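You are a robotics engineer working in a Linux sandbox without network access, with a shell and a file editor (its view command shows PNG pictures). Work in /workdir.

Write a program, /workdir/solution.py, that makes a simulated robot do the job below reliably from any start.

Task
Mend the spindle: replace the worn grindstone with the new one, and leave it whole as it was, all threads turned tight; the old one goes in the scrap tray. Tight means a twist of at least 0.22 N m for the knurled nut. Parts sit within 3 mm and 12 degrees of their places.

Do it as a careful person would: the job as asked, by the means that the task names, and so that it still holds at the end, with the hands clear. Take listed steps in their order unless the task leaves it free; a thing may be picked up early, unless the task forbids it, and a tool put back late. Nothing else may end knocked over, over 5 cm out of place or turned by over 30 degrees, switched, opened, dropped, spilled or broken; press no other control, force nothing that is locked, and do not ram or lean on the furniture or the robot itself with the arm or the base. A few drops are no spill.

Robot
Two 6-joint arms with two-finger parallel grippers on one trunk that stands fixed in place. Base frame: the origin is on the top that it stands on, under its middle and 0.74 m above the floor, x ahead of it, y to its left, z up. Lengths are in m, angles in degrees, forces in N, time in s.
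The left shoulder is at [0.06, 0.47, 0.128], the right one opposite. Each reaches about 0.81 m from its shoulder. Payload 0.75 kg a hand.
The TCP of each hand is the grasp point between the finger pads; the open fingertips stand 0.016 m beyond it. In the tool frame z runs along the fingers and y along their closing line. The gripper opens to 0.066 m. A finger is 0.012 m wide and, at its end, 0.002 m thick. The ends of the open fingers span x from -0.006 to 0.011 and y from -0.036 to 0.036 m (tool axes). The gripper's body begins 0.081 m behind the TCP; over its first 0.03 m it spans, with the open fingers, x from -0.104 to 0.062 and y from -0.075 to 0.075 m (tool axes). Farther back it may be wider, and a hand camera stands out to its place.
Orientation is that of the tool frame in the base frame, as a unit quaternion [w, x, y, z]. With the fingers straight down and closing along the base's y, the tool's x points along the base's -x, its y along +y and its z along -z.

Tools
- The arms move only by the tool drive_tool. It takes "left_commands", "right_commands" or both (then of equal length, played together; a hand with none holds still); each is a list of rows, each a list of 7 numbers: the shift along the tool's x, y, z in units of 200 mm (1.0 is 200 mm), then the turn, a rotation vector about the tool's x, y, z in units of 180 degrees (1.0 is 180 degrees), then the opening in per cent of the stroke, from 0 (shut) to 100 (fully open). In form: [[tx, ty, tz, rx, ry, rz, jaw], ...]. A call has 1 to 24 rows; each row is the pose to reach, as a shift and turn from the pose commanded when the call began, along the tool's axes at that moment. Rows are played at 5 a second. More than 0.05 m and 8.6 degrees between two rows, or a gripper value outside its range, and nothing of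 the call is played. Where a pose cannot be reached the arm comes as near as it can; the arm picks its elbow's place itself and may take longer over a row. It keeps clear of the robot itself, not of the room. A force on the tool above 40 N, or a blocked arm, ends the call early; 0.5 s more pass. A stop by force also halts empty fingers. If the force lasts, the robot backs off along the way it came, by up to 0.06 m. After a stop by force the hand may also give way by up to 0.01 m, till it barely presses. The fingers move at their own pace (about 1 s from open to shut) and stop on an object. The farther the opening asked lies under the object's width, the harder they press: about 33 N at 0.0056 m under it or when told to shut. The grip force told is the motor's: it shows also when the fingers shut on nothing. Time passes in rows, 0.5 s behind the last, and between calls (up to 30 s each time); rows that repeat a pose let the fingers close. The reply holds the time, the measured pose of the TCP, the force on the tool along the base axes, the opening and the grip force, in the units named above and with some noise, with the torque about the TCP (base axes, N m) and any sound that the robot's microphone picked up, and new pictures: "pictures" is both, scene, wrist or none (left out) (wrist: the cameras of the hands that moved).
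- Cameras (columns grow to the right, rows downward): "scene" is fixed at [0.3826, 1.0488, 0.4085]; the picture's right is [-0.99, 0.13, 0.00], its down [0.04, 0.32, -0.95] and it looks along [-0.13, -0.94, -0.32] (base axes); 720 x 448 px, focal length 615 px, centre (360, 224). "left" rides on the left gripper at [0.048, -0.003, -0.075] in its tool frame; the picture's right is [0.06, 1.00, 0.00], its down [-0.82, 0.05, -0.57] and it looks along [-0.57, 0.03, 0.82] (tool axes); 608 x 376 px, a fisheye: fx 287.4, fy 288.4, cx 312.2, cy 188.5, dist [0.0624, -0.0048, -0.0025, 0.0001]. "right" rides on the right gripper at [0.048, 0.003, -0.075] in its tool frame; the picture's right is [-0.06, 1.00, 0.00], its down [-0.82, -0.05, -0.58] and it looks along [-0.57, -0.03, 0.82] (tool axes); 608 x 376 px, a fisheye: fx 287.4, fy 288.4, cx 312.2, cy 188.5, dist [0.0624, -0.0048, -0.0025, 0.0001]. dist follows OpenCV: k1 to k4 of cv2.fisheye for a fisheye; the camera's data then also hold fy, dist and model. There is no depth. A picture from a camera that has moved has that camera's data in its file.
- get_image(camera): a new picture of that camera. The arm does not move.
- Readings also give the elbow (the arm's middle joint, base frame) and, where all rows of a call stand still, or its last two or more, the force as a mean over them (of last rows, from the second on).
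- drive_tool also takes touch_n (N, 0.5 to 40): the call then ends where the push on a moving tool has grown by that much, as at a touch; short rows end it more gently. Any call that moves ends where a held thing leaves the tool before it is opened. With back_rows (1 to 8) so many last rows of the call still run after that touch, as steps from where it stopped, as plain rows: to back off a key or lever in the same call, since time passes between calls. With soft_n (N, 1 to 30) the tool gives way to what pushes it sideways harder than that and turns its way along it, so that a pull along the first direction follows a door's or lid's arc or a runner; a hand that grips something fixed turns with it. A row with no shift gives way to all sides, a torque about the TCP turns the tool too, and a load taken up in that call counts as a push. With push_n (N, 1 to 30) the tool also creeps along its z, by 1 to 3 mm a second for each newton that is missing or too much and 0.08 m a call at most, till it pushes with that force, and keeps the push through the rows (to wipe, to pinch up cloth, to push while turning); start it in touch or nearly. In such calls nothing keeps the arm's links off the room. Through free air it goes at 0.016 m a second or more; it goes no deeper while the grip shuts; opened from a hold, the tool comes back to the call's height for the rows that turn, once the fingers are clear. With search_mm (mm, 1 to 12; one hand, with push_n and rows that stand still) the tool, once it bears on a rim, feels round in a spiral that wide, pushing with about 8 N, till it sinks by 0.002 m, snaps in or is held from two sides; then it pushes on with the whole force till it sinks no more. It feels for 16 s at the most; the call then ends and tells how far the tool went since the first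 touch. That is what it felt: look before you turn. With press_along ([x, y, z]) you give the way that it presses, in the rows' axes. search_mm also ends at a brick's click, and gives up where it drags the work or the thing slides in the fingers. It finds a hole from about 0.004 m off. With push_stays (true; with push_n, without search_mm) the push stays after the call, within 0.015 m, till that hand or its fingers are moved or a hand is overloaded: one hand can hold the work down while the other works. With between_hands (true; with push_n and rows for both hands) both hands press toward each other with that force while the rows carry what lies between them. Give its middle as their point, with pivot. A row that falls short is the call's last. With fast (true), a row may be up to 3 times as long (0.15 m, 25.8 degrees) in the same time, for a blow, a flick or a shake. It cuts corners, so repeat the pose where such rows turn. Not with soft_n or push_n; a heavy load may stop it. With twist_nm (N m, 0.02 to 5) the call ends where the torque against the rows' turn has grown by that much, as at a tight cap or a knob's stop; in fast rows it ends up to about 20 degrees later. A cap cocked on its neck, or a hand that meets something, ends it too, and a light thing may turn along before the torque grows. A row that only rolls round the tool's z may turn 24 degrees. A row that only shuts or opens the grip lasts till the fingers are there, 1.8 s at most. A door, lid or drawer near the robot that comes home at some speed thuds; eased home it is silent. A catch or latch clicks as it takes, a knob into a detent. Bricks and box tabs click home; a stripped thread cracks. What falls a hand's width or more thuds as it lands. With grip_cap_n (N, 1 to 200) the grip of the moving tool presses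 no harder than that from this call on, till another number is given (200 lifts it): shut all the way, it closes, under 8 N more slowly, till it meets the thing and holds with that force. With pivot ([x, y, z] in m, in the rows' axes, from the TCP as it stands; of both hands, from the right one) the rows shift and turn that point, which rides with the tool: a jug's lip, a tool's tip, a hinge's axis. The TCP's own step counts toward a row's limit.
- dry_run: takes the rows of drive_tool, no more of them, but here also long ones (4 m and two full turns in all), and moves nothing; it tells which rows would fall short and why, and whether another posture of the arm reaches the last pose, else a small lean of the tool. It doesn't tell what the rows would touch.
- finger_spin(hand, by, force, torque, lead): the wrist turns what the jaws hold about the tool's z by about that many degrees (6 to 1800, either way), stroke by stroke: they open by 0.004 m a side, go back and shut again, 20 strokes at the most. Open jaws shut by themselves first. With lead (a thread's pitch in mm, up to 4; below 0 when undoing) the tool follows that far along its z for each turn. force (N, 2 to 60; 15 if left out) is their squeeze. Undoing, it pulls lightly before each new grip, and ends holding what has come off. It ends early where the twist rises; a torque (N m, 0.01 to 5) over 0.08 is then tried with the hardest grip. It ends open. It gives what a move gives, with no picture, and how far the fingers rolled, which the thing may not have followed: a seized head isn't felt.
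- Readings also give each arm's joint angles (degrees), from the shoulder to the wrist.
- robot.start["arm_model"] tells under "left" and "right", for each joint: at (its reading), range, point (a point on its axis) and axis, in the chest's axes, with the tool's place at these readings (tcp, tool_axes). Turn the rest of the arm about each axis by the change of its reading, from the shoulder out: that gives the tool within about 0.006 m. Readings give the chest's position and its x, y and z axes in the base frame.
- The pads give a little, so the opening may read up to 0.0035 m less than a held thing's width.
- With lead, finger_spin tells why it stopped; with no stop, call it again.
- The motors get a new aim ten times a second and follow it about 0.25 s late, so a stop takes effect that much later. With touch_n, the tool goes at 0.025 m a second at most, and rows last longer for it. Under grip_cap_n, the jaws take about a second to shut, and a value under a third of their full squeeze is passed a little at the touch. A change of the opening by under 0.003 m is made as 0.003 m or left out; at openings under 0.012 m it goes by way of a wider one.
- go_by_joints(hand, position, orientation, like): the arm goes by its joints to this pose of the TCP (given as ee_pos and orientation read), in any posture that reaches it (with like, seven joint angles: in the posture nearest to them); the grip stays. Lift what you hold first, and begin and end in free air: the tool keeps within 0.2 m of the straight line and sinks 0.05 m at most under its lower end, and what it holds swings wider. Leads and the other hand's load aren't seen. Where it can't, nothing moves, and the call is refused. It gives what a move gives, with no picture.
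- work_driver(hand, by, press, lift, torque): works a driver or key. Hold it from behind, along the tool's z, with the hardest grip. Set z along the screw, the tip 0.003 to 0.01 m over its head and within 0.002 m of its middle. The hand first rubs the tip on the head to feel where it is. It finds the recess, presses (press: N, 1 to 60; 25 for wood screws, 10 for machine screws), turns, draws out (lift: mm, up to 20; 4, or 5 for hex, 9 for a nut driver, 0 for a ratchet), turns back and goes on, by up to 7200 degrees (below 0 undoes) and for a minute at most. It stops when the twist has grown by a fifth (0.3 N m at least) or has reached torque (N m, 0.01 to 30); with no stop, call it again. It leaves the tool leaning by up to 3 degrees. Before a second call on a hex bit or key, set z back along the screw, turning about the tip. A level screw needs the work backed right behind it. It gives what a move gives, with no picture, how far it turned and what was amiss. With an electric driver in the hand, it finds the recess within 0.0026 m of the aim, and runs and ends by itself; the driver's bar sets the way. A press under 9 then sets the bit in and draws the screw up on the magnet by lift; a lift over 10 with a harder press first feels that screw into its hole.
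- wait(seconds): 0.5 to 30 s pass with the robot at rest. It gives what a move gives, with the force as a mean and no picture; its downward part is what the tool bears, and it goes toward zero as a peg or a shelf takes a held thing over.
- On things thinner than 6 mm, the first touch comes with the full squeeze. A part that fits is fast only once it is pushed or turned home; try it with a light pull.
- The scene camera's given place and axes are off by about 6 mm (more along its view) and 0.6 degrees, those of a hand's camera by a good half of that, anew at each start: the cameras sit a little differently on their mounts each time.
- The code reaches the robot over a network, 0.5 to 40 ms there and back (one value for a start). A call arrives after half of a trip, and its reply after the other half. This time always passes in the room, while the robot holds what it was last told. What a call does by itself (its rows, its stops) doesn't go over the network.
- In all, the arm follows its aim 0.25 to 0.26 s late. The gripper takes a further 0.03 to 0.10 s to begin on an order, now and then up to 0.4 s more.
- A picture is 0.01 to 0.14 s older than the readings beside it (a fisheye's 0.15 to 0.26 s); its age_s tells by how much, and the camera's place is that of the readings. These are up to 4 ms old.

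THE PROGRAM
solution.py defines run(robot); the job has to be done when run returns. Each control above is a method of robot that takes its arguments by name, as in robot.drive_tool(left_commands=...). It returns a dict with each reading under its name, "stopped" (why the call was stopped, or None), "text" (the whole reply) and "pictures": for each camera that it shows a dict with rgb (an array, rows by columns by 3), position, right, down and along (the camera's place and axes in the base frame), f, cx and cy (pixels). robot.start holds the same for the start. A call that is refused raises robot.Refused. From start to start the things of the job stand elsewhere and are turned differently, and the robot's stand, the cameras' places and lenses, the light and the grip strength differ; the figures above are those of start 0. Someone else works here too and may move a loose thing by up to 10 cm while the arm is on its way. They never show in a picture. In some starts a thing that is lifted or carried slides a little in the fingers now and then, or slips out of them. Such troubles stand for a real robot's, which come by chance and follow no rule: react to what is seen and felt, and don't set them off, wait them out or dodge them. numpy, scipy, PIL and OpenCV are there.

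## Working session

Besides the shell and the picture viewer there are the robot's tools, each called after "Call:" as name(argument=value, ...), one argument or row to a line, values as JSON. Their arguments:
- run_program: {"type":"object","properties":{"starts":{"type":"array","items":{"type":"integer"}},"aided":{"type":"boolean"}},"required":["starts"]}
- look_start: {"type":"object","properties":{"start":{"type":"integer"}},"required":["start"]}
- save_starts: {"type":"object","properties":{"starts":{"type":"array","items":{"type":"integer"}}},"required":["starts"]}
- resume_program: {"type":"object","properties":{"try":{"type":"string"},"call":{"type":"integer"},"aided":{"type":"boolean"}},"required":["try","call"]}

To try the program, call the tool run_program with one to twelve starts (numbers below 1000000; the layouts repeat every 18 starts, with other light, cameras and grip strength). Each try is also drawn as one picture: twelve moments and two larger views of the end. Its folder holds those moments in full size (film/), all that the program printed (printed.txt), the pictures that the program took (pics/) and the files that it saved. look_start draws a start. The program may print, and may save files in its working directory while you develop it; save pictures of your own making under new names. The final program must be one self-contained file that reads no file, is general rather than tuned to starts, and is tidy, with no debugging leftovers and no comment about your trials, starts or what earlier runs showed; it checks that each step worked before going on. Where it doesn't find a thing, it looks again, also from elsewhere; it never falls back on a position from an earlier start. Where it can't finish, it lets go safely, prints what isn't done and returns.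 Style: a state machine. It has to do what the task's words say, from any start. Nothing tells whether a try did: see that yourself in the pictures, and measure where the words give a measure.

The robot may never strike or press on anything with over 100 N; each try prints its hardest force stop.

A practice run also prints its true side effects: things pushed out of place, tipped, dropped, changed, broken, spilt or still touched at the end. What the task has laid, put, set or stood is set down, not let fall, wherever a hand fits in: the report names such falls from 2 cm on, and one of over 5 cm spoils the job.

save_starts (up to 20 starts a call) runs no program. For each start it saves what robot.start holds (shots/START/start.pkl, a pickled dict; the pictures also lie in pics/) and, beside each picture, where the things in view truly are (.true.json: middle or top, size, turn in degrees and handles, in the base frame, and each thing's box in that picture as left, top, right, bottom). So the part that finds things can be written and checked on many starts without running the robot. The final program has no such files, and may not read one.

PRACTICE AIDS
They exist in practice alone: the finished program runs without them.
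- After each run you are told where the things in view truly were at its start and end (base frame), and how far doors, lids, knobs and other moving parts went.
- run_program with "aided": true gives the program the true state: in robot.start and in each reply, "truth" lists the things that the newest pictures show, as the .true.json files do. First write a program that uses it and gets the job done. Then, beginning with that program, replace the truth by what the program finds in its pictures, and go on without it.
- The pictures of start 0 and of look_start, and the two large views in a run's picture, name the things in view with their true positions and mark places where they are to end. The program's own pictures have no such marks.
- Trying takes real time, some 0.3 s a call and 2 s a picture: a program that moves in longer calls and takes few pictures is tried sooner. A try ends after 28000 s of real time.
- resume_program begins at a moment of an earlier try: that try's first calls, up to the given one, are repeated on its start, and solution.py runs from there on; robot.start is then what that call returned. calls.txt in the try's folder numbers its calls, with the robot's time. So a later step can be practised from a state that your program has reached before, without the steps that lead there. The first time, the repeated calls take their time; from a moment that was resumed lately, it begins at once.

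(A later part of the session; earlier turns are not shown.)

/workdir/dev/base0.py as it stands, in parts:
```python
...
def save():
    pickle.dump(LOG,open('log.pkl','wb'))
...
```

Call:
run_program(
  starts=[1032,1033,1034,1035,1036,1037,1038,1039,1040,1041,1042,1043],
)

```text
start 1032: the program ran to its end; ended at 837 s after 649 calls; force stops 0; side effects: none; picture: runs/059_start1032/film.png
truly, at the start (base frame, m): new grindstone middle [0.189, 0.289, 0.013], turned 136.0 degrees; clamp flange middle [0.15, 0.1, 0.093], turned 90.0 degrees; wheel guard middle [0.15, 0.1, 0.08], turned 90.0 degrees; worn grindstone middle [0.15, 0.1, 0.074], turned 90.0 degrees; scrap tray top [0.16, -0.2, 0.004], turned 90.0 degrees; scrap tray middle [0.16, -0.2, 0.011], turned 90.0 degrees
truly, at the end (base frame, m): new grindstone middle [0.15, 0.1, 0.074], turned 145.0 degrees; clamp flange middle [0.15, 0.1, 0.093], turned 89.0 degrees; wheel guard middle [0.15, 0.1, 0.08], turned 89.0 degrees; worn grindstone middle [0.153, -0.201, 0.017], turned -90.0 degrees; scrap tray top [0.16, -0.2, 0.004], turned 90.0 degrees; scrap tray middle [0.16, -0.2, 0.011], turned 90.0 degrees
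Trouble while trying to tighten the nut: the nut took only 0.31 N m

start 1033: the program ran to its end; ended at 640 s after 550 calls; force stops 0; side effects: none; picture: runs/059_start1033/film.png
truly, at the start (base frame, m): new grindstone middle [0.112, 0.027, 0.013], turned -164.0 degrees; clamp flange middle [0.247, 0.177, 0.093], turned -135.0 degrees; wheel guard middle [0.248, 0.177, 0.08], turned -135.0 degrees; worn grindstone middle [0.247, 0.177, 0.074], turned -135.0 degrees; scrap tray top [0.453, 0.396, 0.004], turned -135.0 degrees; scrap tray middle [0.453, 0.396, 0.011], turned -135.0 degrees
truly, at the end (base frame, m): new grindstone middle [0.247, 0.177, 0.074], turned 156.0 degrees; clamp flange middle [0.247, 0.176, 0.093], turned -135.0 degrees; wheel guard middle [0.248, 0.177, 0.08], turned -137.0 degrees; worn grindstone middle [0.453, 0.398, 0.017], turned -85.0 degrees; scrap tray top [0.453, 0.396, 0.004], turned -135.0 degrees; scrap tray middle [0.453, 0.396, 0.011], turned -135.0 degrees

start 1034: the program ran to its end; ended at 656 s after 564 calls; force stops 0; side effects: none; picture: runs/059_start1034/film.png
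truly, at the start (base frame, m): new grindstone middle [0.092, 0.074, 0.013], turned -5.0 degrees; clamp flange middle [0.247, 0.177, 0.093], turned -135.0 degrees; knurled nut middle [0.247, 0.177, 0.107], turned -135.0 degrees; wheel guard middle [0.248, 0.177, 0.08], turned -135.0 degrees; worn grindstone middle [0.247, 0.177, 0.074], turned -135.0 degrees; scrap tray top [0.453, 0.396, 0.004], turned -135.0 degrees; scrap tray middle [0.453, 0.396, 0.011], turned -135.0 degrees; leaflet middle [0.312, -0.04, 0.133], turned -135.0 degrees
truly, at the end (base frame, m): new grindstone middle [0.247, 0.177, 0.074], turned -75.0 degrees; clamp flange middle [0.247, 0.176, 0.093], turned -145.0 degrees; knurled nut middle [0.247, 0.177, 0.107], turned -13.0 degrees; wheel guard middle [0.248, 0.177, 0.08], turned -136.0 degrees; worn grindstone middle [0.452, 0.396, 0.017], turned -85.0 degrees; scrap tray top [0.453, 0.396, 0.004], turned -135.0 degrees; scrap tray middle [0.453, 0.396, 0.011], turned -135.0 degrees
Trouble while trying to tighten the nut: the nut took only 0.35 N m

start 1035: the program ran to its end; ended at 827 s after 634 calls; force stops 0; side effects: none; picture: runs/059_start1035/film.png
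truly, at the start (base frame, m): new grindstone middle [0.239, 0.307, 0.013], turned 34.0 degrees; clamp flange middle [0.15, 0.1, 0.093], turned 90.0 degrees; knurled nut middle [0.15, 0.1, 0.107], turned 90.0 degrees; wheel guard middle [0.15, 0.1, 0.08], turned 90.0 degrees; worn grindstone middle [0.15, 0.1, 0.074], turned 90.0 degrees; scrap tray top [0.16, -0.2, 0.004], turned 90.0 degrees; scrap tray middle [0.16, -0.2, 0.011], turned 90.0 degrees
truly, at the end (base frame, m): new grindstone middle [0.15, 0.1, 0.074], turned 63.0 degrees; clamp flange middle [0.15, 0.099, 0.093], turned 87.0 degrees; knurled nut middle [0.15, 0.1, 0.107], turned -95.0 degrees; wheel guard middle [0.15, 0.1, 0.08], turned 90.0 degrees; worn grindstone middle [0.16, -0.204, 0.017], turned -30.0 degrees; scrap tray top [0.16, -0.199, 0.004], turned 90.0 degrees; scrap tray middle [0.16, -0.199, 0.011], turned 90.0 degrees

start 1036: the program ran to its end; ended at 601 s after 534 calls; force stops 0; side effects: none; picture: runs/059_start1036/film.png
truly, at the start (base frame, m): new grindstone middle [0.133, 0.004, 0.013], turned 78.0 degrees; clamp flange middle [0.247, 0.177, 0.093], turned -135.0 degrees; wheel guard middle [0.248, 0.177, 0.08], turned -135.0 degrees; worn grindstone middle [0.247, 0.177, 0.074], turned -135.0 degrees; scrap tray top [0.453, 0.396, 0.004], turned -135.0 degrees; scrap tray middle [0.453, 0.396, 0.011], turned -135.0 degrees
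truly, at the end (base frame, m): new grindstone middle [0.247, 0.177, 0.074], turned -2.0 degrees; clamp flange middle [0.247, 0.176, 0.093], turned -135.0 degrees; wheel guard middle [0.248, 0.177, 0.08], turned -136.0 degrees; worn grindstone middle [0.453, 0.396, 0.017], turned -85.0 degrees; scrap tray top [0.455, 0.395, 0.004], turned -135.0 degrees; scrap tray middle [0.455, 0.395, 0.011], turned -135.0 degrees
Trouble while trying to tighten the nut: the nut took only 0.26 N m

start 1037: the program ran to its end; ended at 643 s after 542 calls; force stops 0; side effects: none; picture: runs/059_start1037/film.png
truly, at the start (base frame, m): new grindstone middle [0.029, -0.114, 0.013], turned -49.0 degrees; clamp flange middle [0.177, 0.106, 0.093], turned -135.0 degrees; knurled nut middle [0.177, 0.106, 0.107], turned -135.0 degrees; wheel guard middle [0.177, 0.106, 0.08], turned -135.0 degrees; worn grindstone middle [0.177, 0.106, 0.074], turned -135.0 degrees; scrap tray top [0.382, 0.325, 0.004], turned -135.0 degrees; scrap tray middle [0.382, 0.325, 0.011], turned -135.0 degrees
truly, at the end (base frame, m): new grindstone middle [0.177, 0.106, 0.074], turned -160.0 degrees; clamp flange middle [0.177, 0.106, 0.093], turned -145.0 degrees; knurled nut middle [0.177, 0.106, 0.107], turned 39.0 degrees; wheel guard middle [0.177, 0.106, 0.08], turned -137.0 degrees; worn grindstone middle [0.381, 0.323, 0.017], turned -115.0 degrees; scrap tray top [0.382, 0.325, 0.004], turned -135.0 degrees; scrap tray middle [0.382, 0.325, 0.011], turned -135.0 degrees

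start 1038: the program ran to its end; ended at 681 s after 575 calls; force stops 0; side effects: none; picture: runs/059_start1038/film.png
truly, at the start (base frame, m): new grindstone middle [0.115, 0.068, 0.013], turned -106.0 degrees; clamp flange middle [0.247, 0.177, 0.093], turned -135.0 degrees; wheel guard middle [0.248, 0.177, 0.08], turned -135.0 degrees; worn grindstone middle [0.247, 0.177, 0.074], turned -135.0 degrees; scrap tray top [0.453, 0.396, 0.004], turned -135.0 degrees; scrap tray middle [0.453, 0.396, 0.011], turned -135.0 degrees; leaflet middle [0.46, 0.069, 0.133], turned -116.0 degrees
truly, at the end (base frame, m): new grindstone middle [0.247, 0.177, 0.074], turned -165.0 degrees; clamp flange middle [0.248, 0.177, 0.093], turned -136.0 degrees; wheel guard middle [0.248, 0.177, 0.08], turned -138.0 degrees; worn grindstone middle [0.451, 0.394, 0.017], turned -56.0 degrees; scrap tray top [0.453, 0.396, 0.004], turned -135.0 degrees; scrap tray middle [0.453, 0.396, 0.011], turned -135.0 degrees; leaflet middle [0.46, 0.069, 0.133], turned -116.0 degrees
Trouble while trying to tighten the nut: the nut took only 0.24 N m
Trouble while trying to tighten the nut: the nut took only 0.33 N m
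Trouble while trying to fit the guard: the left arm did not get there: stopped in row 1 (left hand): the held thing left the tool; the commanded pose is now the measured one

start 1039: the program ran to its end; ended at 719 s after 609 calls; force stops 0; side effects: none; picture: runs/059_start1039/film.png
truly, at the start (base frame, m): new grindstone middle [0.198, 0.14, 0.013], turned 20.0 degrees; clamp flange middle [0.177, -0.035, 0.093], turned 135.0 degrees; wheel guard middle [0.177, -0.036, 0.08], turned 135.0 degrees; worn grindstone middle [0.177, -0.035, 0.074], turned 135.0 degrees; scrap tray top [0.396, -0.24, 0.004], turned 135.0 degrees; scrap tray middle [0.396, -0.24, 0.011], turned 135.0 degrees
truly, at the end (base frame, m): new grindstone middle [0.177, -0.035, 0.074], turned 83.0 degrees; clamp flange middle [0.177, -0.035, 0.093], turned 125.0 degrees; knurled nut middle [0.177, -0.035, 0.107], turned 169.0 degrees; wheel guard middle [0.177, -0.036, 0.08], turned 136.0 degrees; worn grindstone middle [0.398, -0.24, 0.017], turned 164.0 degrees; scrap tray top [0.396, -0.24, 0.004], turned 135.0 degrees; scrap tray middle [0.396, -0.24, 0.011], turned 135.0 degrees

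start 1040: the program ran to its end; ended at 649 s after 591 calls; force stops 0; side effects: none; picture: runs/059_start1040/film.png
truly, at the start (base frame, m): new grindstone middle [0.108, -0.063, 0.013], turned -173.0 degrees; clamp flange middle [0.247, 0.177, 0.093], turned -135.0 degrees; wheel guard middle [0.248, 0.177, 0.08], turned -135.0 degrees; worn grindstone middle [0.247, 0.177, 0.074], turned -135.0 degrees; scrap tray top [0.453, 0.396, 0.004], turned -135.0 degrees; scrap tray middle [0.453, 0.396, 0.011], turned -135.0 degrees
truly, at the end (base frame, m): new grindstone middle [0.248, 0.177, 0.074], turned -171.0 degrees; clamp flange middle [0.248, 0.177, 0.093], turned -126.0 degrees; wheel guard middle [0.248, 0.177, 0.08], turned -135.0 degrees; worn grindstone middle [0.451, 0.393, 0.017], turned -80.0 degrees; scrap tray top [0.453, 0.396, 0.004], turned -135.0 degrees; scrap tray middle [0.453, 0.396, 0.011], turned -135.0 degrees
Trouble while trying to tighten the nut: the nut took only 0.29 N m
Trouble while trying to tighten the nut: the nut took only 0.29 N m

start 1041: the program ran to its end; ended at 823 s after 620 calls; force stops 0; side effects: none; picture: runs/059_start1041/film.png
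truly, at the start (base frame, m): new grindstone middle [0.091, 0.278, 0.013], turned -117.0 degrees; clamp flange middle [0.15, 0.1, 0.093], turned 90.0 degrees; wheel guard middle [0.15, 0.1, 0.08], turned 90.0 degrees; worn grindstone middle [0.15, 0.1, 0.074], turned 90.0 degrees; scrap tray top [0.16, -0.2, 0.004], turned 90.0 degrees; scrap tray middle [0.16, -0.2, 0.011], turned 90.0 degrees
truly, at the end (base frame, m): new grindstone middle [0.15, 0.1, 0.074], turned -107.0 degrees; clamp flange middle [0.15, 0.1, 0.093], turned 82.0 degrees; wheel guard middle [0.15, 0.1, 0.08], turned 92.0 degrees; worn grindstone middle [0.159, -0.198, 0.017], turned -100.0 degrees; scrap tray top [0.16, -0.2, 0.004], turned 90.0 degrees; scrap tray middle [0.16, -0.2, 0.011], turned 90.0 degrees
Trouble while trying to tighten the nut: the nut took only 0.30 N m

start 1042: the program ran to its end; ended at 629 s after 555 calls; force stops 0; side effects: none; picture: runs/059_start1042/film.png
truly, at the start (base frame, m): new grindstone middle [0.069, 0.082, 0.013], turned 17.0 degrees; clamp flange middle [0.247, 0.177, 0.093], turned -135.0 degrees; wheel guard middle [0.248, 0.177, 0.08], turned -135.0 degrees; worn grindstone middle [0.247, 0.177, 0.074], turned -135.0 degrees; scrap tray top [0.453, 0.396, 0.004], turned -135.0 degrees; scrap tray middle [0.453, 0.396, 0.011], turned -135.0 degrees; leaflet middle [0.453, 0.085, 0.133], turned -128.0 degrees
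truly, at the end (base frame, m): new grindstone middle [0.248, 0.177, 0.074], turned -23.0 degrees; clamp flange middle [0.247, 0.177, 0.093], turned -135.0 degrees; wheel guard middle [0.248, 0.177, 0.08], turned -135.0 degrees; worn grindstone middle [0.457, 0.395, 0.017], turned -66.0 degrees; scrap tray top [0.453, 0.396, 0.004], turned -135.0 degrees; scrap tray middle [0.453, 0.396, 0.011], turned -135.0 degrees; leaflet middle [0.453, 0.085, 0.133], turned -128.0 degrees

start 1043: the program ran to its end; ended at 273 s after 209 calls; force stops 0; side effects: wh nut is still touched; picture: runs/059_start1043/film.png
truly, at the start (base frame, m): new grindstone middle [0.073, 0.101, 0.013], turned -167.0 degrees; clamp flange middle [0.248, -0.106, 0.093], turned 135.0 degrees; wheel guard middle [0.247, -0.106, 0.08], turned 135.0 degrees; worn grindstone middle [0.248, -0.106, 0.074], turned 135.0 degrees; scrap tray top [0.481, -0.301, 0.004], turned 127.0 degrees; leaflet middle [0.174, -0.282, 0.133], turned 149.0 degrees; scrap tray middle [0.481, -0.301, 0.011], turned 127.0 degrees
truly, at the end (base frame, m): new grindstone middle [0.073, 0.101, 0.013], turned -167.0 degrees; clamp flange middle [0.248, -0.106, 0.093], turned 135.0 degrees; knurled nut middle [-0.009, -0.057, 0.017], turned -36.0 degrees; wheel guard middle [0.411, -0.186, 0.068], turned 135.0 degrees; worn grindstone middle [0.248, -0.106, 0.074], turned 135.0 degrees; scrap tray top [0.481, -0.301, 0.004], turned 127.0 degrees; leaflet middle [0.172, -0.284, 0.133], turned 149.0 degrees; scrap tray middle [0.481, -0.301, 0.011], turned 127.0 degrees
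Trouble while trying to unscrew the nut: the right arm did not get there: stopped in row 3 (right hand): the held thing left the tool; the commanded pose is now the measured one
Trouble while trying to unscrew the nut: the right arm did not get there: stopped in row 9 (right hand): the held thing left the tool; the commanded pose is now the measured one
Trouble while trying to unscrew the nut: the fingers have not closed on the nut
Trouble while trying to unscrew the nut: the fingers have not closed on the nut
Trouble while trying to unscrew the nut: the fingers have not closed on the nut
Trouble while trying to unscrew the nut: the fingers have not closed on the nut
Not done: unscrew the nut; take off the flange; put the worn stone in the scrap tray; fit the new stone; fit the flange; start the nut on its thread; run the nut down; tighten the nut; fit the guard; check that all is in place
```

View /workdir/runs/059_start1043/film.png

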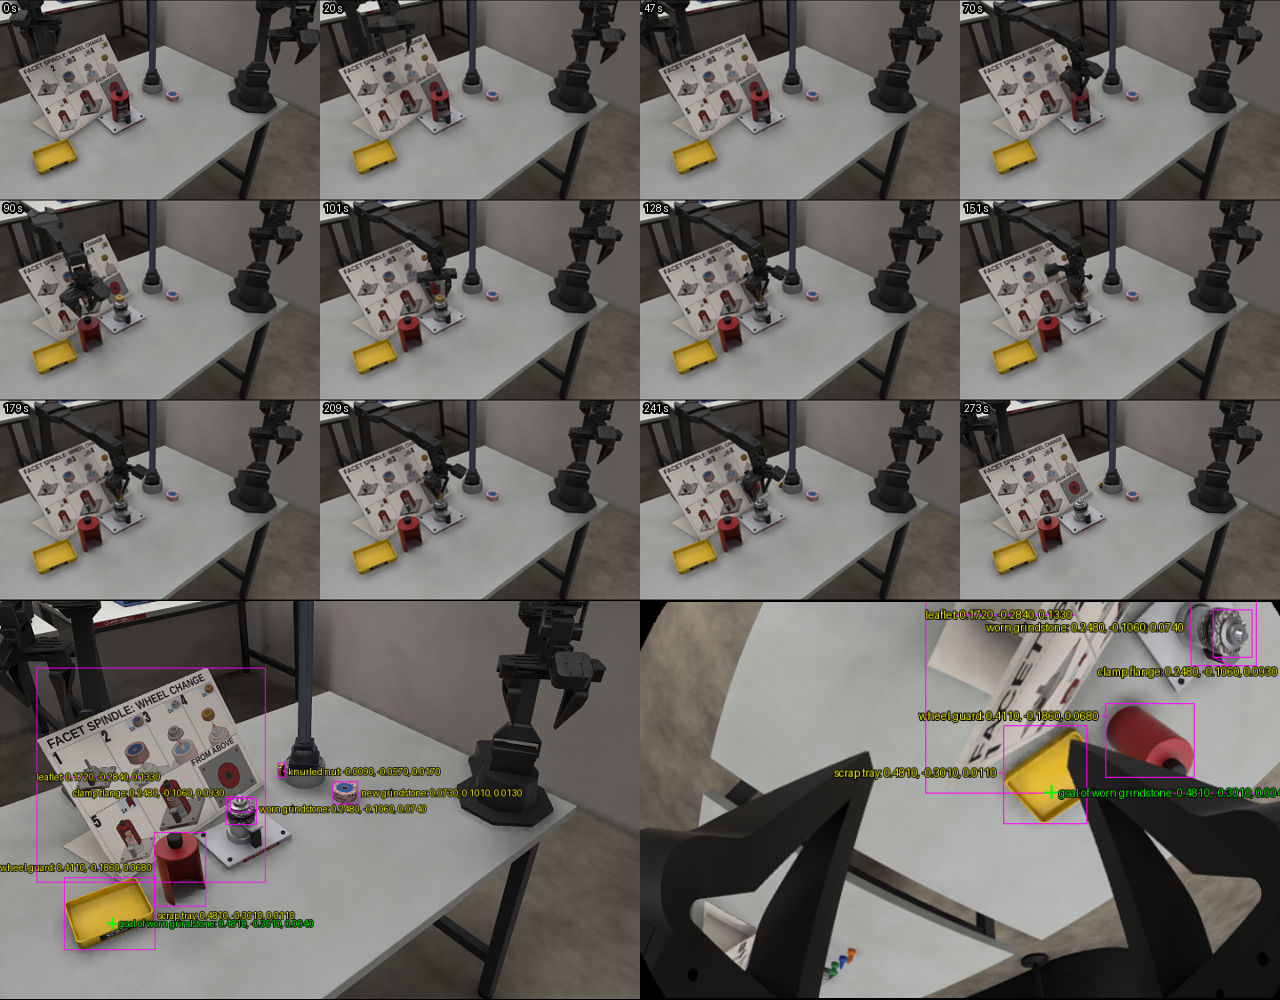

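```bash
cd /workdir && cp solution.py dev/final_v2.py && cp -r dev/src dev/src_final_v2 && ls runs/059_start1043 runs/059_start1043/pics && sed -n 125,215p runs/059_start1043/calls.txt | cut -c1-260
```

```text
runs/059_start1043:
calls.txt
film
film.png
pics
printed.txt
solution.py

runs/059_start1043/pics:
000_left.json
000_left.png
000_right.json
000_right.png
000_scene.json
000_scene.png
003_left.json
003_left.png
006_left.json
006_left.png
008_left.json
008_left.png
010_left.json
010_left.png
013_left.json
013_left.png
016_right.json
016_right.png
019_right.json
019_right.png
021_right.json
021_right.png
023_right.json
023_right.png
026_right.json
026_right.png
030_left.json
030_left.png
034_right.json
034_right.png
037_right.json
037_right.png
040_right.json
040_right.png
048_right.json
048_right.png
057_right.json
057_right.png
062_right.json
062_right.png
079_scene.json
079_scene.png
080_right.json
080_right.png
084_right.json
084_right.png
092_right.json
092_right.png
097_right.json
097_right.png
109_right.json
109_right.png
119_right.json
119_right.png
128_right.json
128_right.png
140_right.json
140_right.png
151_right.json
151_right.png
164_right.json
164_right.png
178_right.json
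178_right.png
192_right.json
192_right.png
196_scene.json
196_scene.png
197_right.json
197_right.png
201_right.json
201_right.png
208_right.json
208_right.png
214_right.json
214_right.png
222_right.json
222_right.png
229_right.json
229_right.png
235_right.json
235_right.png
125 169.7 s drive_tool
126 172.1 s drive_tool
127 174.2 s drive_tool
128 174.2 s get_image
129 175.0 s drive_tool
130 176.4 s drive_tool
131 178.7 s drive_tool
132 180.6 s drive_tool
133 181.4 s drive_tool
134 182.1 s drive_tool
135 182.8 s drive_tool
136 183.9 s drive_tool
137 186.3 s drive_tool
138 188.4 s drive_tool
139 188.4 s get_image
140 189.2 s drive_tool
141 190.0 s drive_tool
142 190.8 s drive_tool
143 192.1 s drive_tool
144 194.5 s drive_tool
145 196.4 s drive_tool
146 197.1 s drive_tool
147 197.9 s drive_tool
148 198.6 s drive_tool
149 199.7 s drive_tool
150 202.1 s drive_tool
151 204.2 s drive_tool
152 204.2 s get_image
153 205.0 s drive_tool
154 205.8 s drive_tool
155 206.9 s drive_tool
156 209.2 s drive_tool
157 211.2 s drive_tool
158 211.9 s drive_tool
159 212.6 s drive_tool
160 214.4 s drive_tool
161 215.3 s drive_tool
162 217.1 s drive_tool
163 218.1 s drive_tool
164 219.8 s drive_tool
165 219.8 s get_image
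166 224.4 s drive_tool
167 228.2 s drive_tool
168 228.2 s get_image
169 228.4 s get_image
170 229.6 s drive_tool
171 230.5 s drive_tool
172 231.2 s drive_tool
173 231.2 s get_image
174 232.1 s drive_tool
175 232.8 s drive_tool
176 233.6 s drive_tool
177 234.3 s drive_tool
178 235.0 s drive_tool
179 236.3 s drive_tool
180 236.4 s get_image
181 239.2 s drive_tool
182 240.9 s drive_tool
183 242.0 s drive_tool
184 244.5 s drive_tool
185 244.6 s get_image
186 245.4 s drive_tool
187 246.3 s drive_tool
188 247.0 s drive_tool
189 248.6 s drive_tool
190 250.3 s drive_tool
191 251.4 s drive_tool
192 252.3 s drive_tool
193 252.4 s get_image
194 253.2 s drive_tool
195 254.7 s drive_tool
196 256.5 s drive_tool
197 257.6 s drive_tool
198 258.5 s drive_tool
199 258.5 s get_image
200 259.4 s drive_tool
201 260.9 s drive_tool
202 262.6 s drive_tool
203 263.8 s drive_tool
204 264.7 s drive_tool
205 264.7 s get_image
206 266.3 s drive_tool
207 268.1 s drive_tool
208 269.8 s drive_tool
209 273.0 s drive_tool
```

```bash
cd /workdir && ls runs/059_start1043/pics | grep png | tail -22; python3 - <<'E'
from PIL import Image, ImageDraw
import glob
fs=sorted(glob.glob('runs/059_start1043/pics/*_right.png'))[-12:]
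W,H=608,376
m=Image.new('RGB',(W*3,H*4))
for i,f in enumerate(fs):
    im=Image.open(f).convert('RGB'); ImageDraw.Draw(im).text((5,5),f.split('/')[-1],fill=(255,255,0))
    m.paste(im,((i%3)*W,(i//3)*H))
m.save('view/m.png')
E
cat dev/src/d_arm.py | sed -n 1,235p
```

```text
062_right.png
079_scene.png
080_right.png
084_right.png
092_right.png
097_right.png
109_right.png
119_right.png
128_right.png
140_right.png
151_right.png
164_right.png
178_right.png
192_right.png
196_scene.png
197_right.png
201_right.png
208_right.png
214_right.png
222_right.png
229_right.png
235_right.png


# ---------------------------------------------------------------------------------------- arm

ROW_TURN = 8.0                  # the most that a plain row may turn
SWING_INWARD = 76.7             # farther toward the middle, the arm would meet the trunk
ELBOW_RANGE = (12, 140)         # short of the stretched arm, and of the hand meeting the shoulder
SNUG = 0.15                     # N m: more twist than friction alone gives
PLAY = np.radians([0.3, 0.7, 0.75, 0.25, 0.4, 0.15])    # lost motion where a joint reverses


class Arm:
    """One arm.  Its poses are true ones: the readings corrected by the learnt joint offsets."""

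    def __init__(self, robot, side):
        self.robot, self.side, self.reading = robot, side, robot.start
        self.sign = 1 if side == 'left' else -1
        model = robot.start['arm_model'][side]
        self.shoulder = np.add(robot.start['chest position'], model['point'][1])
        self.limits = np.radians(np.delete(model['range'], 2, axis=0))
        self.limits[0] = np.sort(self.sign * np.radians([-SWING_INWARD, 100]))
        self.limits[2] = ELBOW_BEND + np.radians(ELBOW_RANGE)
        self.rest_pose = hand_pose([0.3, 0.42 * self.sign, 0.325], 0, 0)
        self.given_mount = inverse(self.read_pose()) @ camera_pose(robot.start['pictures'][side])
        self.mount = self.given_mount
        self.tint = camera_tint(robot.start['pictures'][side])
        self.offsets = np.zeros(6)
        self.aim = self.read_joints()
        self.slack = np.zeros(6)    # where each joint's aim stands within its play
        self.opening = FULL_OPENING
        self.load = None            # the part in the hand
        self.hold = np.eye(4)       # and its pose in the tool frame

    def read(self, name):
        return self.reading[f'{self.side}_{name}']

    def read_pose(self):
        w, x, y, z = self.read('orientation')
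        return frame(Rotation.from_quat([x, y, z, w]).as_matrix(), np.array(self.read('ee_pos')))

    def read_joints(self):
        return joints_of(self.shoulder, self.read_pose())

    def pose(self):
        return pose_of(self.shoulder, self.read_joints() + self.offsets)

    def height(self):
        return self.pose()[2, 3]

    def load_pose(self):
        return self.pose() @ self.hold

    def joints_for(self, pose):
        return joints_of(self.shoulder, pose) - self.offsets

    def leeway(self, q):
        """Degrees to the nearest joint limit."""
        return np.degrees(np.minimum(q - self.limits[:, 0], self.limits[:, 1] - q).min(axis=-1))

    def drive(self, aims, **options):
        """Play a row for each set of joint aims.  Returns whether a twist or a hole ended it."""
        poses = pose_of(self.shoulder, np.asarray(aims))
        while len(poses):
            base = inverse(pose_of(self.shoulder, self.aim))
            steps = np.array([step_of(base @ pose) for pose in poses[:24]])
            steps = steps[np.cumsum(np.linalg.norm(steps[:, :3], axis=1) > 2.8) == 0]
            rows = np.c_[steps[:, 3:] / 0.2, steps[:, :3] / np.pi,
                         np.full(len(steps), 100 * self.opening / FULL_OPENING)]
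            options[f'{self.side}_commands'] = rows.tolist()
            self.reading = self.robot.drive_tool(**options)
            end, poses = poses[len(steps) - 1], poses[len(steps):]
            stop, miss = self.reading['stopped'], np.linalg.norm((self.read_pose() - end)[:3, 3])
            if not stop and 'out of reach' in self.reading['text'] and miss > 0.025:
                stop = 'out of reach'
            if stop:
                self.aim, self.slack = self.read_joints(), np.zeros(6)
                if 'torque grew' in stop or 'it sank' in stop:
                    return True
                raise Setback(f'the {self.side} arm did not get there: {stop}')
            self.aim = joints_of(self.shoulder, end)
        return False

    def follow(self, path, pace=0.035, turn=ROW_TURN, rest=0, **options):
        """Make the joints read as a path says, by `pace` metres and `turn` degrees a row.

        The aims lead by as much as the joints trail now, and take up the play at reversals."""
        trail, corners = self.aim - self.slack - self.read_joints(), [self.aim]
        for q, change in zip(path, np.diff(np.vstack([self.read_joints(), path]), axis=0)):
            moves = abs(change) > np.radians(0.08)
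            self.slack = np.where(moves, np.sign(change) * PLAY / 2, self.slack)
            corners.append(q + trail + self.slack)
        fine = np.linspace(corners[:-1], corners[1:], 12, axis=1).reshape(-1, 6)
        poses = pose_of(self.shoulder, fine)
        shifts = np.linalg.norm(np.diff(poses[:, :3, 3], axis=0), axis=1)
        turns = angle_between(poses[:-1], poses[1:])
        time = np.r_[0, np.cumsum(np.maximum(shifts / pace, turns / turn) + 1e-9)]
        moments = np.linspace(0, time[-1], int(np.ceil(time[-1])) + 1)[1:]
        rows = np.array([np.interp(moments, time, joint) for joint in fine.T]).T
        if turn > ROW_TURN:
            options['fast'] = True
        return self.drive(np.r_[rows, np.tile(rows[-1], (rest, 1))], **options)

    def move(self, rise, degrees=0.0, axis=np.zeros(3), **options):
        """Raise the tool, and turn it about the vertical through the point `axis`."""
        count = int(max(abs(rise) / 0.01, abs(degrees) / 8)) + 1
        share = np.arange(1, count + 1) / count
        change = upright(axis + np.outer(share, rise * UP), share * degrees) @ upright(-axis)
        path = self.joints_for(change @ self.pose())
        if self.leeway(path).min() < min(0, self.leeway(self.read_joints()) - 0.5):
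            raise Setback(f'the {self.side} arm is at the end of its reach')
        return self.follow(path, **options)

    def steer(self, pose):
        """One step toward a pose nearby."""
        self.follow([0.2 * self.read_joints() + 0.8 * self.joints_for(pose)], pace=0.01)

    def settle(self, pose):
        """Come down to a pose from just above it, till the tool is well centred there."""
        for attempt in range(5):
            for height in (0.01, 0.004, -0.001):
                self.steer(raised(pose, height))
            if distance(self.pose()[:3, 3], pose[:3, 3]) < 0.0007 + 0.0002 * attempt:
                return

    def push(self):
        """The upward force on the tool."""
        return self.read('wrist_force')[2]

    def sink(self, pose, depth):
        """One step down, staying over a pose."""
        self.steer(raised(pose, self.height() - pose[2, 3] - depth))

    def lower(self, pose, push=5.0):
        """Go on down to a pose in short steps.  Returns whether something holds the tool up.

        That shows as a rise of the force by about `push`, or by less if the step falls short."""
        forces = [1.5]
        for _ in range(60):
            height, aim = self.height(), self.aim
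            step = min(height - pose[2, 3] + 0.0005, 0.005)
            if step < 0.0017:
                break
            self.sink(pose, step)
            share = np.clip((height - self.height()) / (0.8 * step), 0, 1)
            if self.push() - max(np.median(forces), 1) > push * (0.6 + share):
                self.drive([aim + share * (self.aim - aim)])
                return True
            forces.append(self.push())
        return False

    def feel_for_hole(self):
        """Rub the load round on what holds it up.  Returns whether it sank in."""
        height, down = self.height(), -self.read_pose()[2, :3]
        self.drive([self.aim] * 2, push_n=7, search_mm=3, press_along=down.tolist())
        return height - self.height() > 0.003

    def press(self, pose, force):
        """Press down at a pose and ease off again.  Returns whether a snap was heard."""
        aim, slack, snapped = self.aim, self.slack, False
        for _ in range(25):
            self.sink(pose, 0.0025 if self.push() < force - 10 else 0.0017)
            snapped = 'snap' in str(self.reading.get('heard'))
            if snapped or self.push() > force:
                break
        self.drive([aim])
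        self.slack = slack
        return snapped

    def drag(self, way):
        """Draw the load along the table in a light grip, so that it swivels over its rim."""
        shifts = np.outer([0, 0.028], way * [1, 1, 0]) - np.outer([0.007, 0.011], UP)
        self.follow(self.joints_for(upright(shifts) @ self.pose()), pace=0.005, grip_cap_n=10)
        self.drive([self.aim], grip_cap_n=200)

    def wring(self, torque):
        """Roll the wrist on till a torque is met or the fingers slip.  Returns the most it met."""
        roll, twists = np.radians([0, 0, 0, 0, 0, 1.2]), [0]
        while max(twists) < torque and len(twists) < 26 and np.sum(np.greater(twists, SNUG)) < 6:
            self.drive([self.aim + roll])
            twists.append(-np.dot(self.read('ft_torque'), self.read_pose()[:3, 2]))
        self.drive([self.aim - roll])
        return max(twists)

    def comes_up(self, pull):
        """Pull lightly at what the fingers grip, and ease off again if it stays."""
        aim, slack, height = self.aim, self.slack, self.height()
        for _ in range(5):
            self.move(0.003)
            if self.height() - height > 0.0035:
                return True
            if -self.push() > pull:
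                break
        self.drive([aim])
        self.slack = slack
        return False

    def set_fingers(self, opening):
        self.opening = opening
        self.drive([self.aim] * 2)

    def grips(self, part):
        return self.opening == 0 and any(-0.006 < self.read('width') - 2 * radius < 0.0025
                                         for radius, _, _ in part.tiers)

    def place_photo(self, photo):
        photo.pose = pose_of(self.shoulder, photo.joints + self.offsets) @ self.mount
        return photo

    def photo_of(self, picture):
        photo = Photo(picture, self.mount, self.tint)
        mask_fingers(photo, self.read('width'))
        photo.joints = joints_of(self.shoulder, camera_pose(picture) @ inverse(self.given_mount))
        return self.place_photo(photo)

    def picture(self):
        return self.robot.get_image(camera=self.side)['pictures'][self.side]

    def photo(self):
        return self.photo_of(self.picture())

    def fit_mount(self, pictures):
        """Find how the camera sits on the hand from the outline of the open fingers."""
        brightest = np.max([picture['rgb'] for picture in pictures], axis=0)
        photo = Photo(dict(pictures[0], rgb=brightest), self.given_mount)
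        fit = align(photo, finger_outline(), np.eye(4), spread(0.25, 0.003), 28, pieces=2)
        if fit.quality() < 0.7:
            raise Setback(f'the {self.side} camera does not show the fingertips')
        self.mount = inverse(fit.pose) @ self.given_mount


class Calibration:
    """Kalman filter for the arms' joint offsets and the spindle's pose, fed with its pictures."""

    def __init__(self, arms, guard):
        self.arms, self.guard = arms, guard
```

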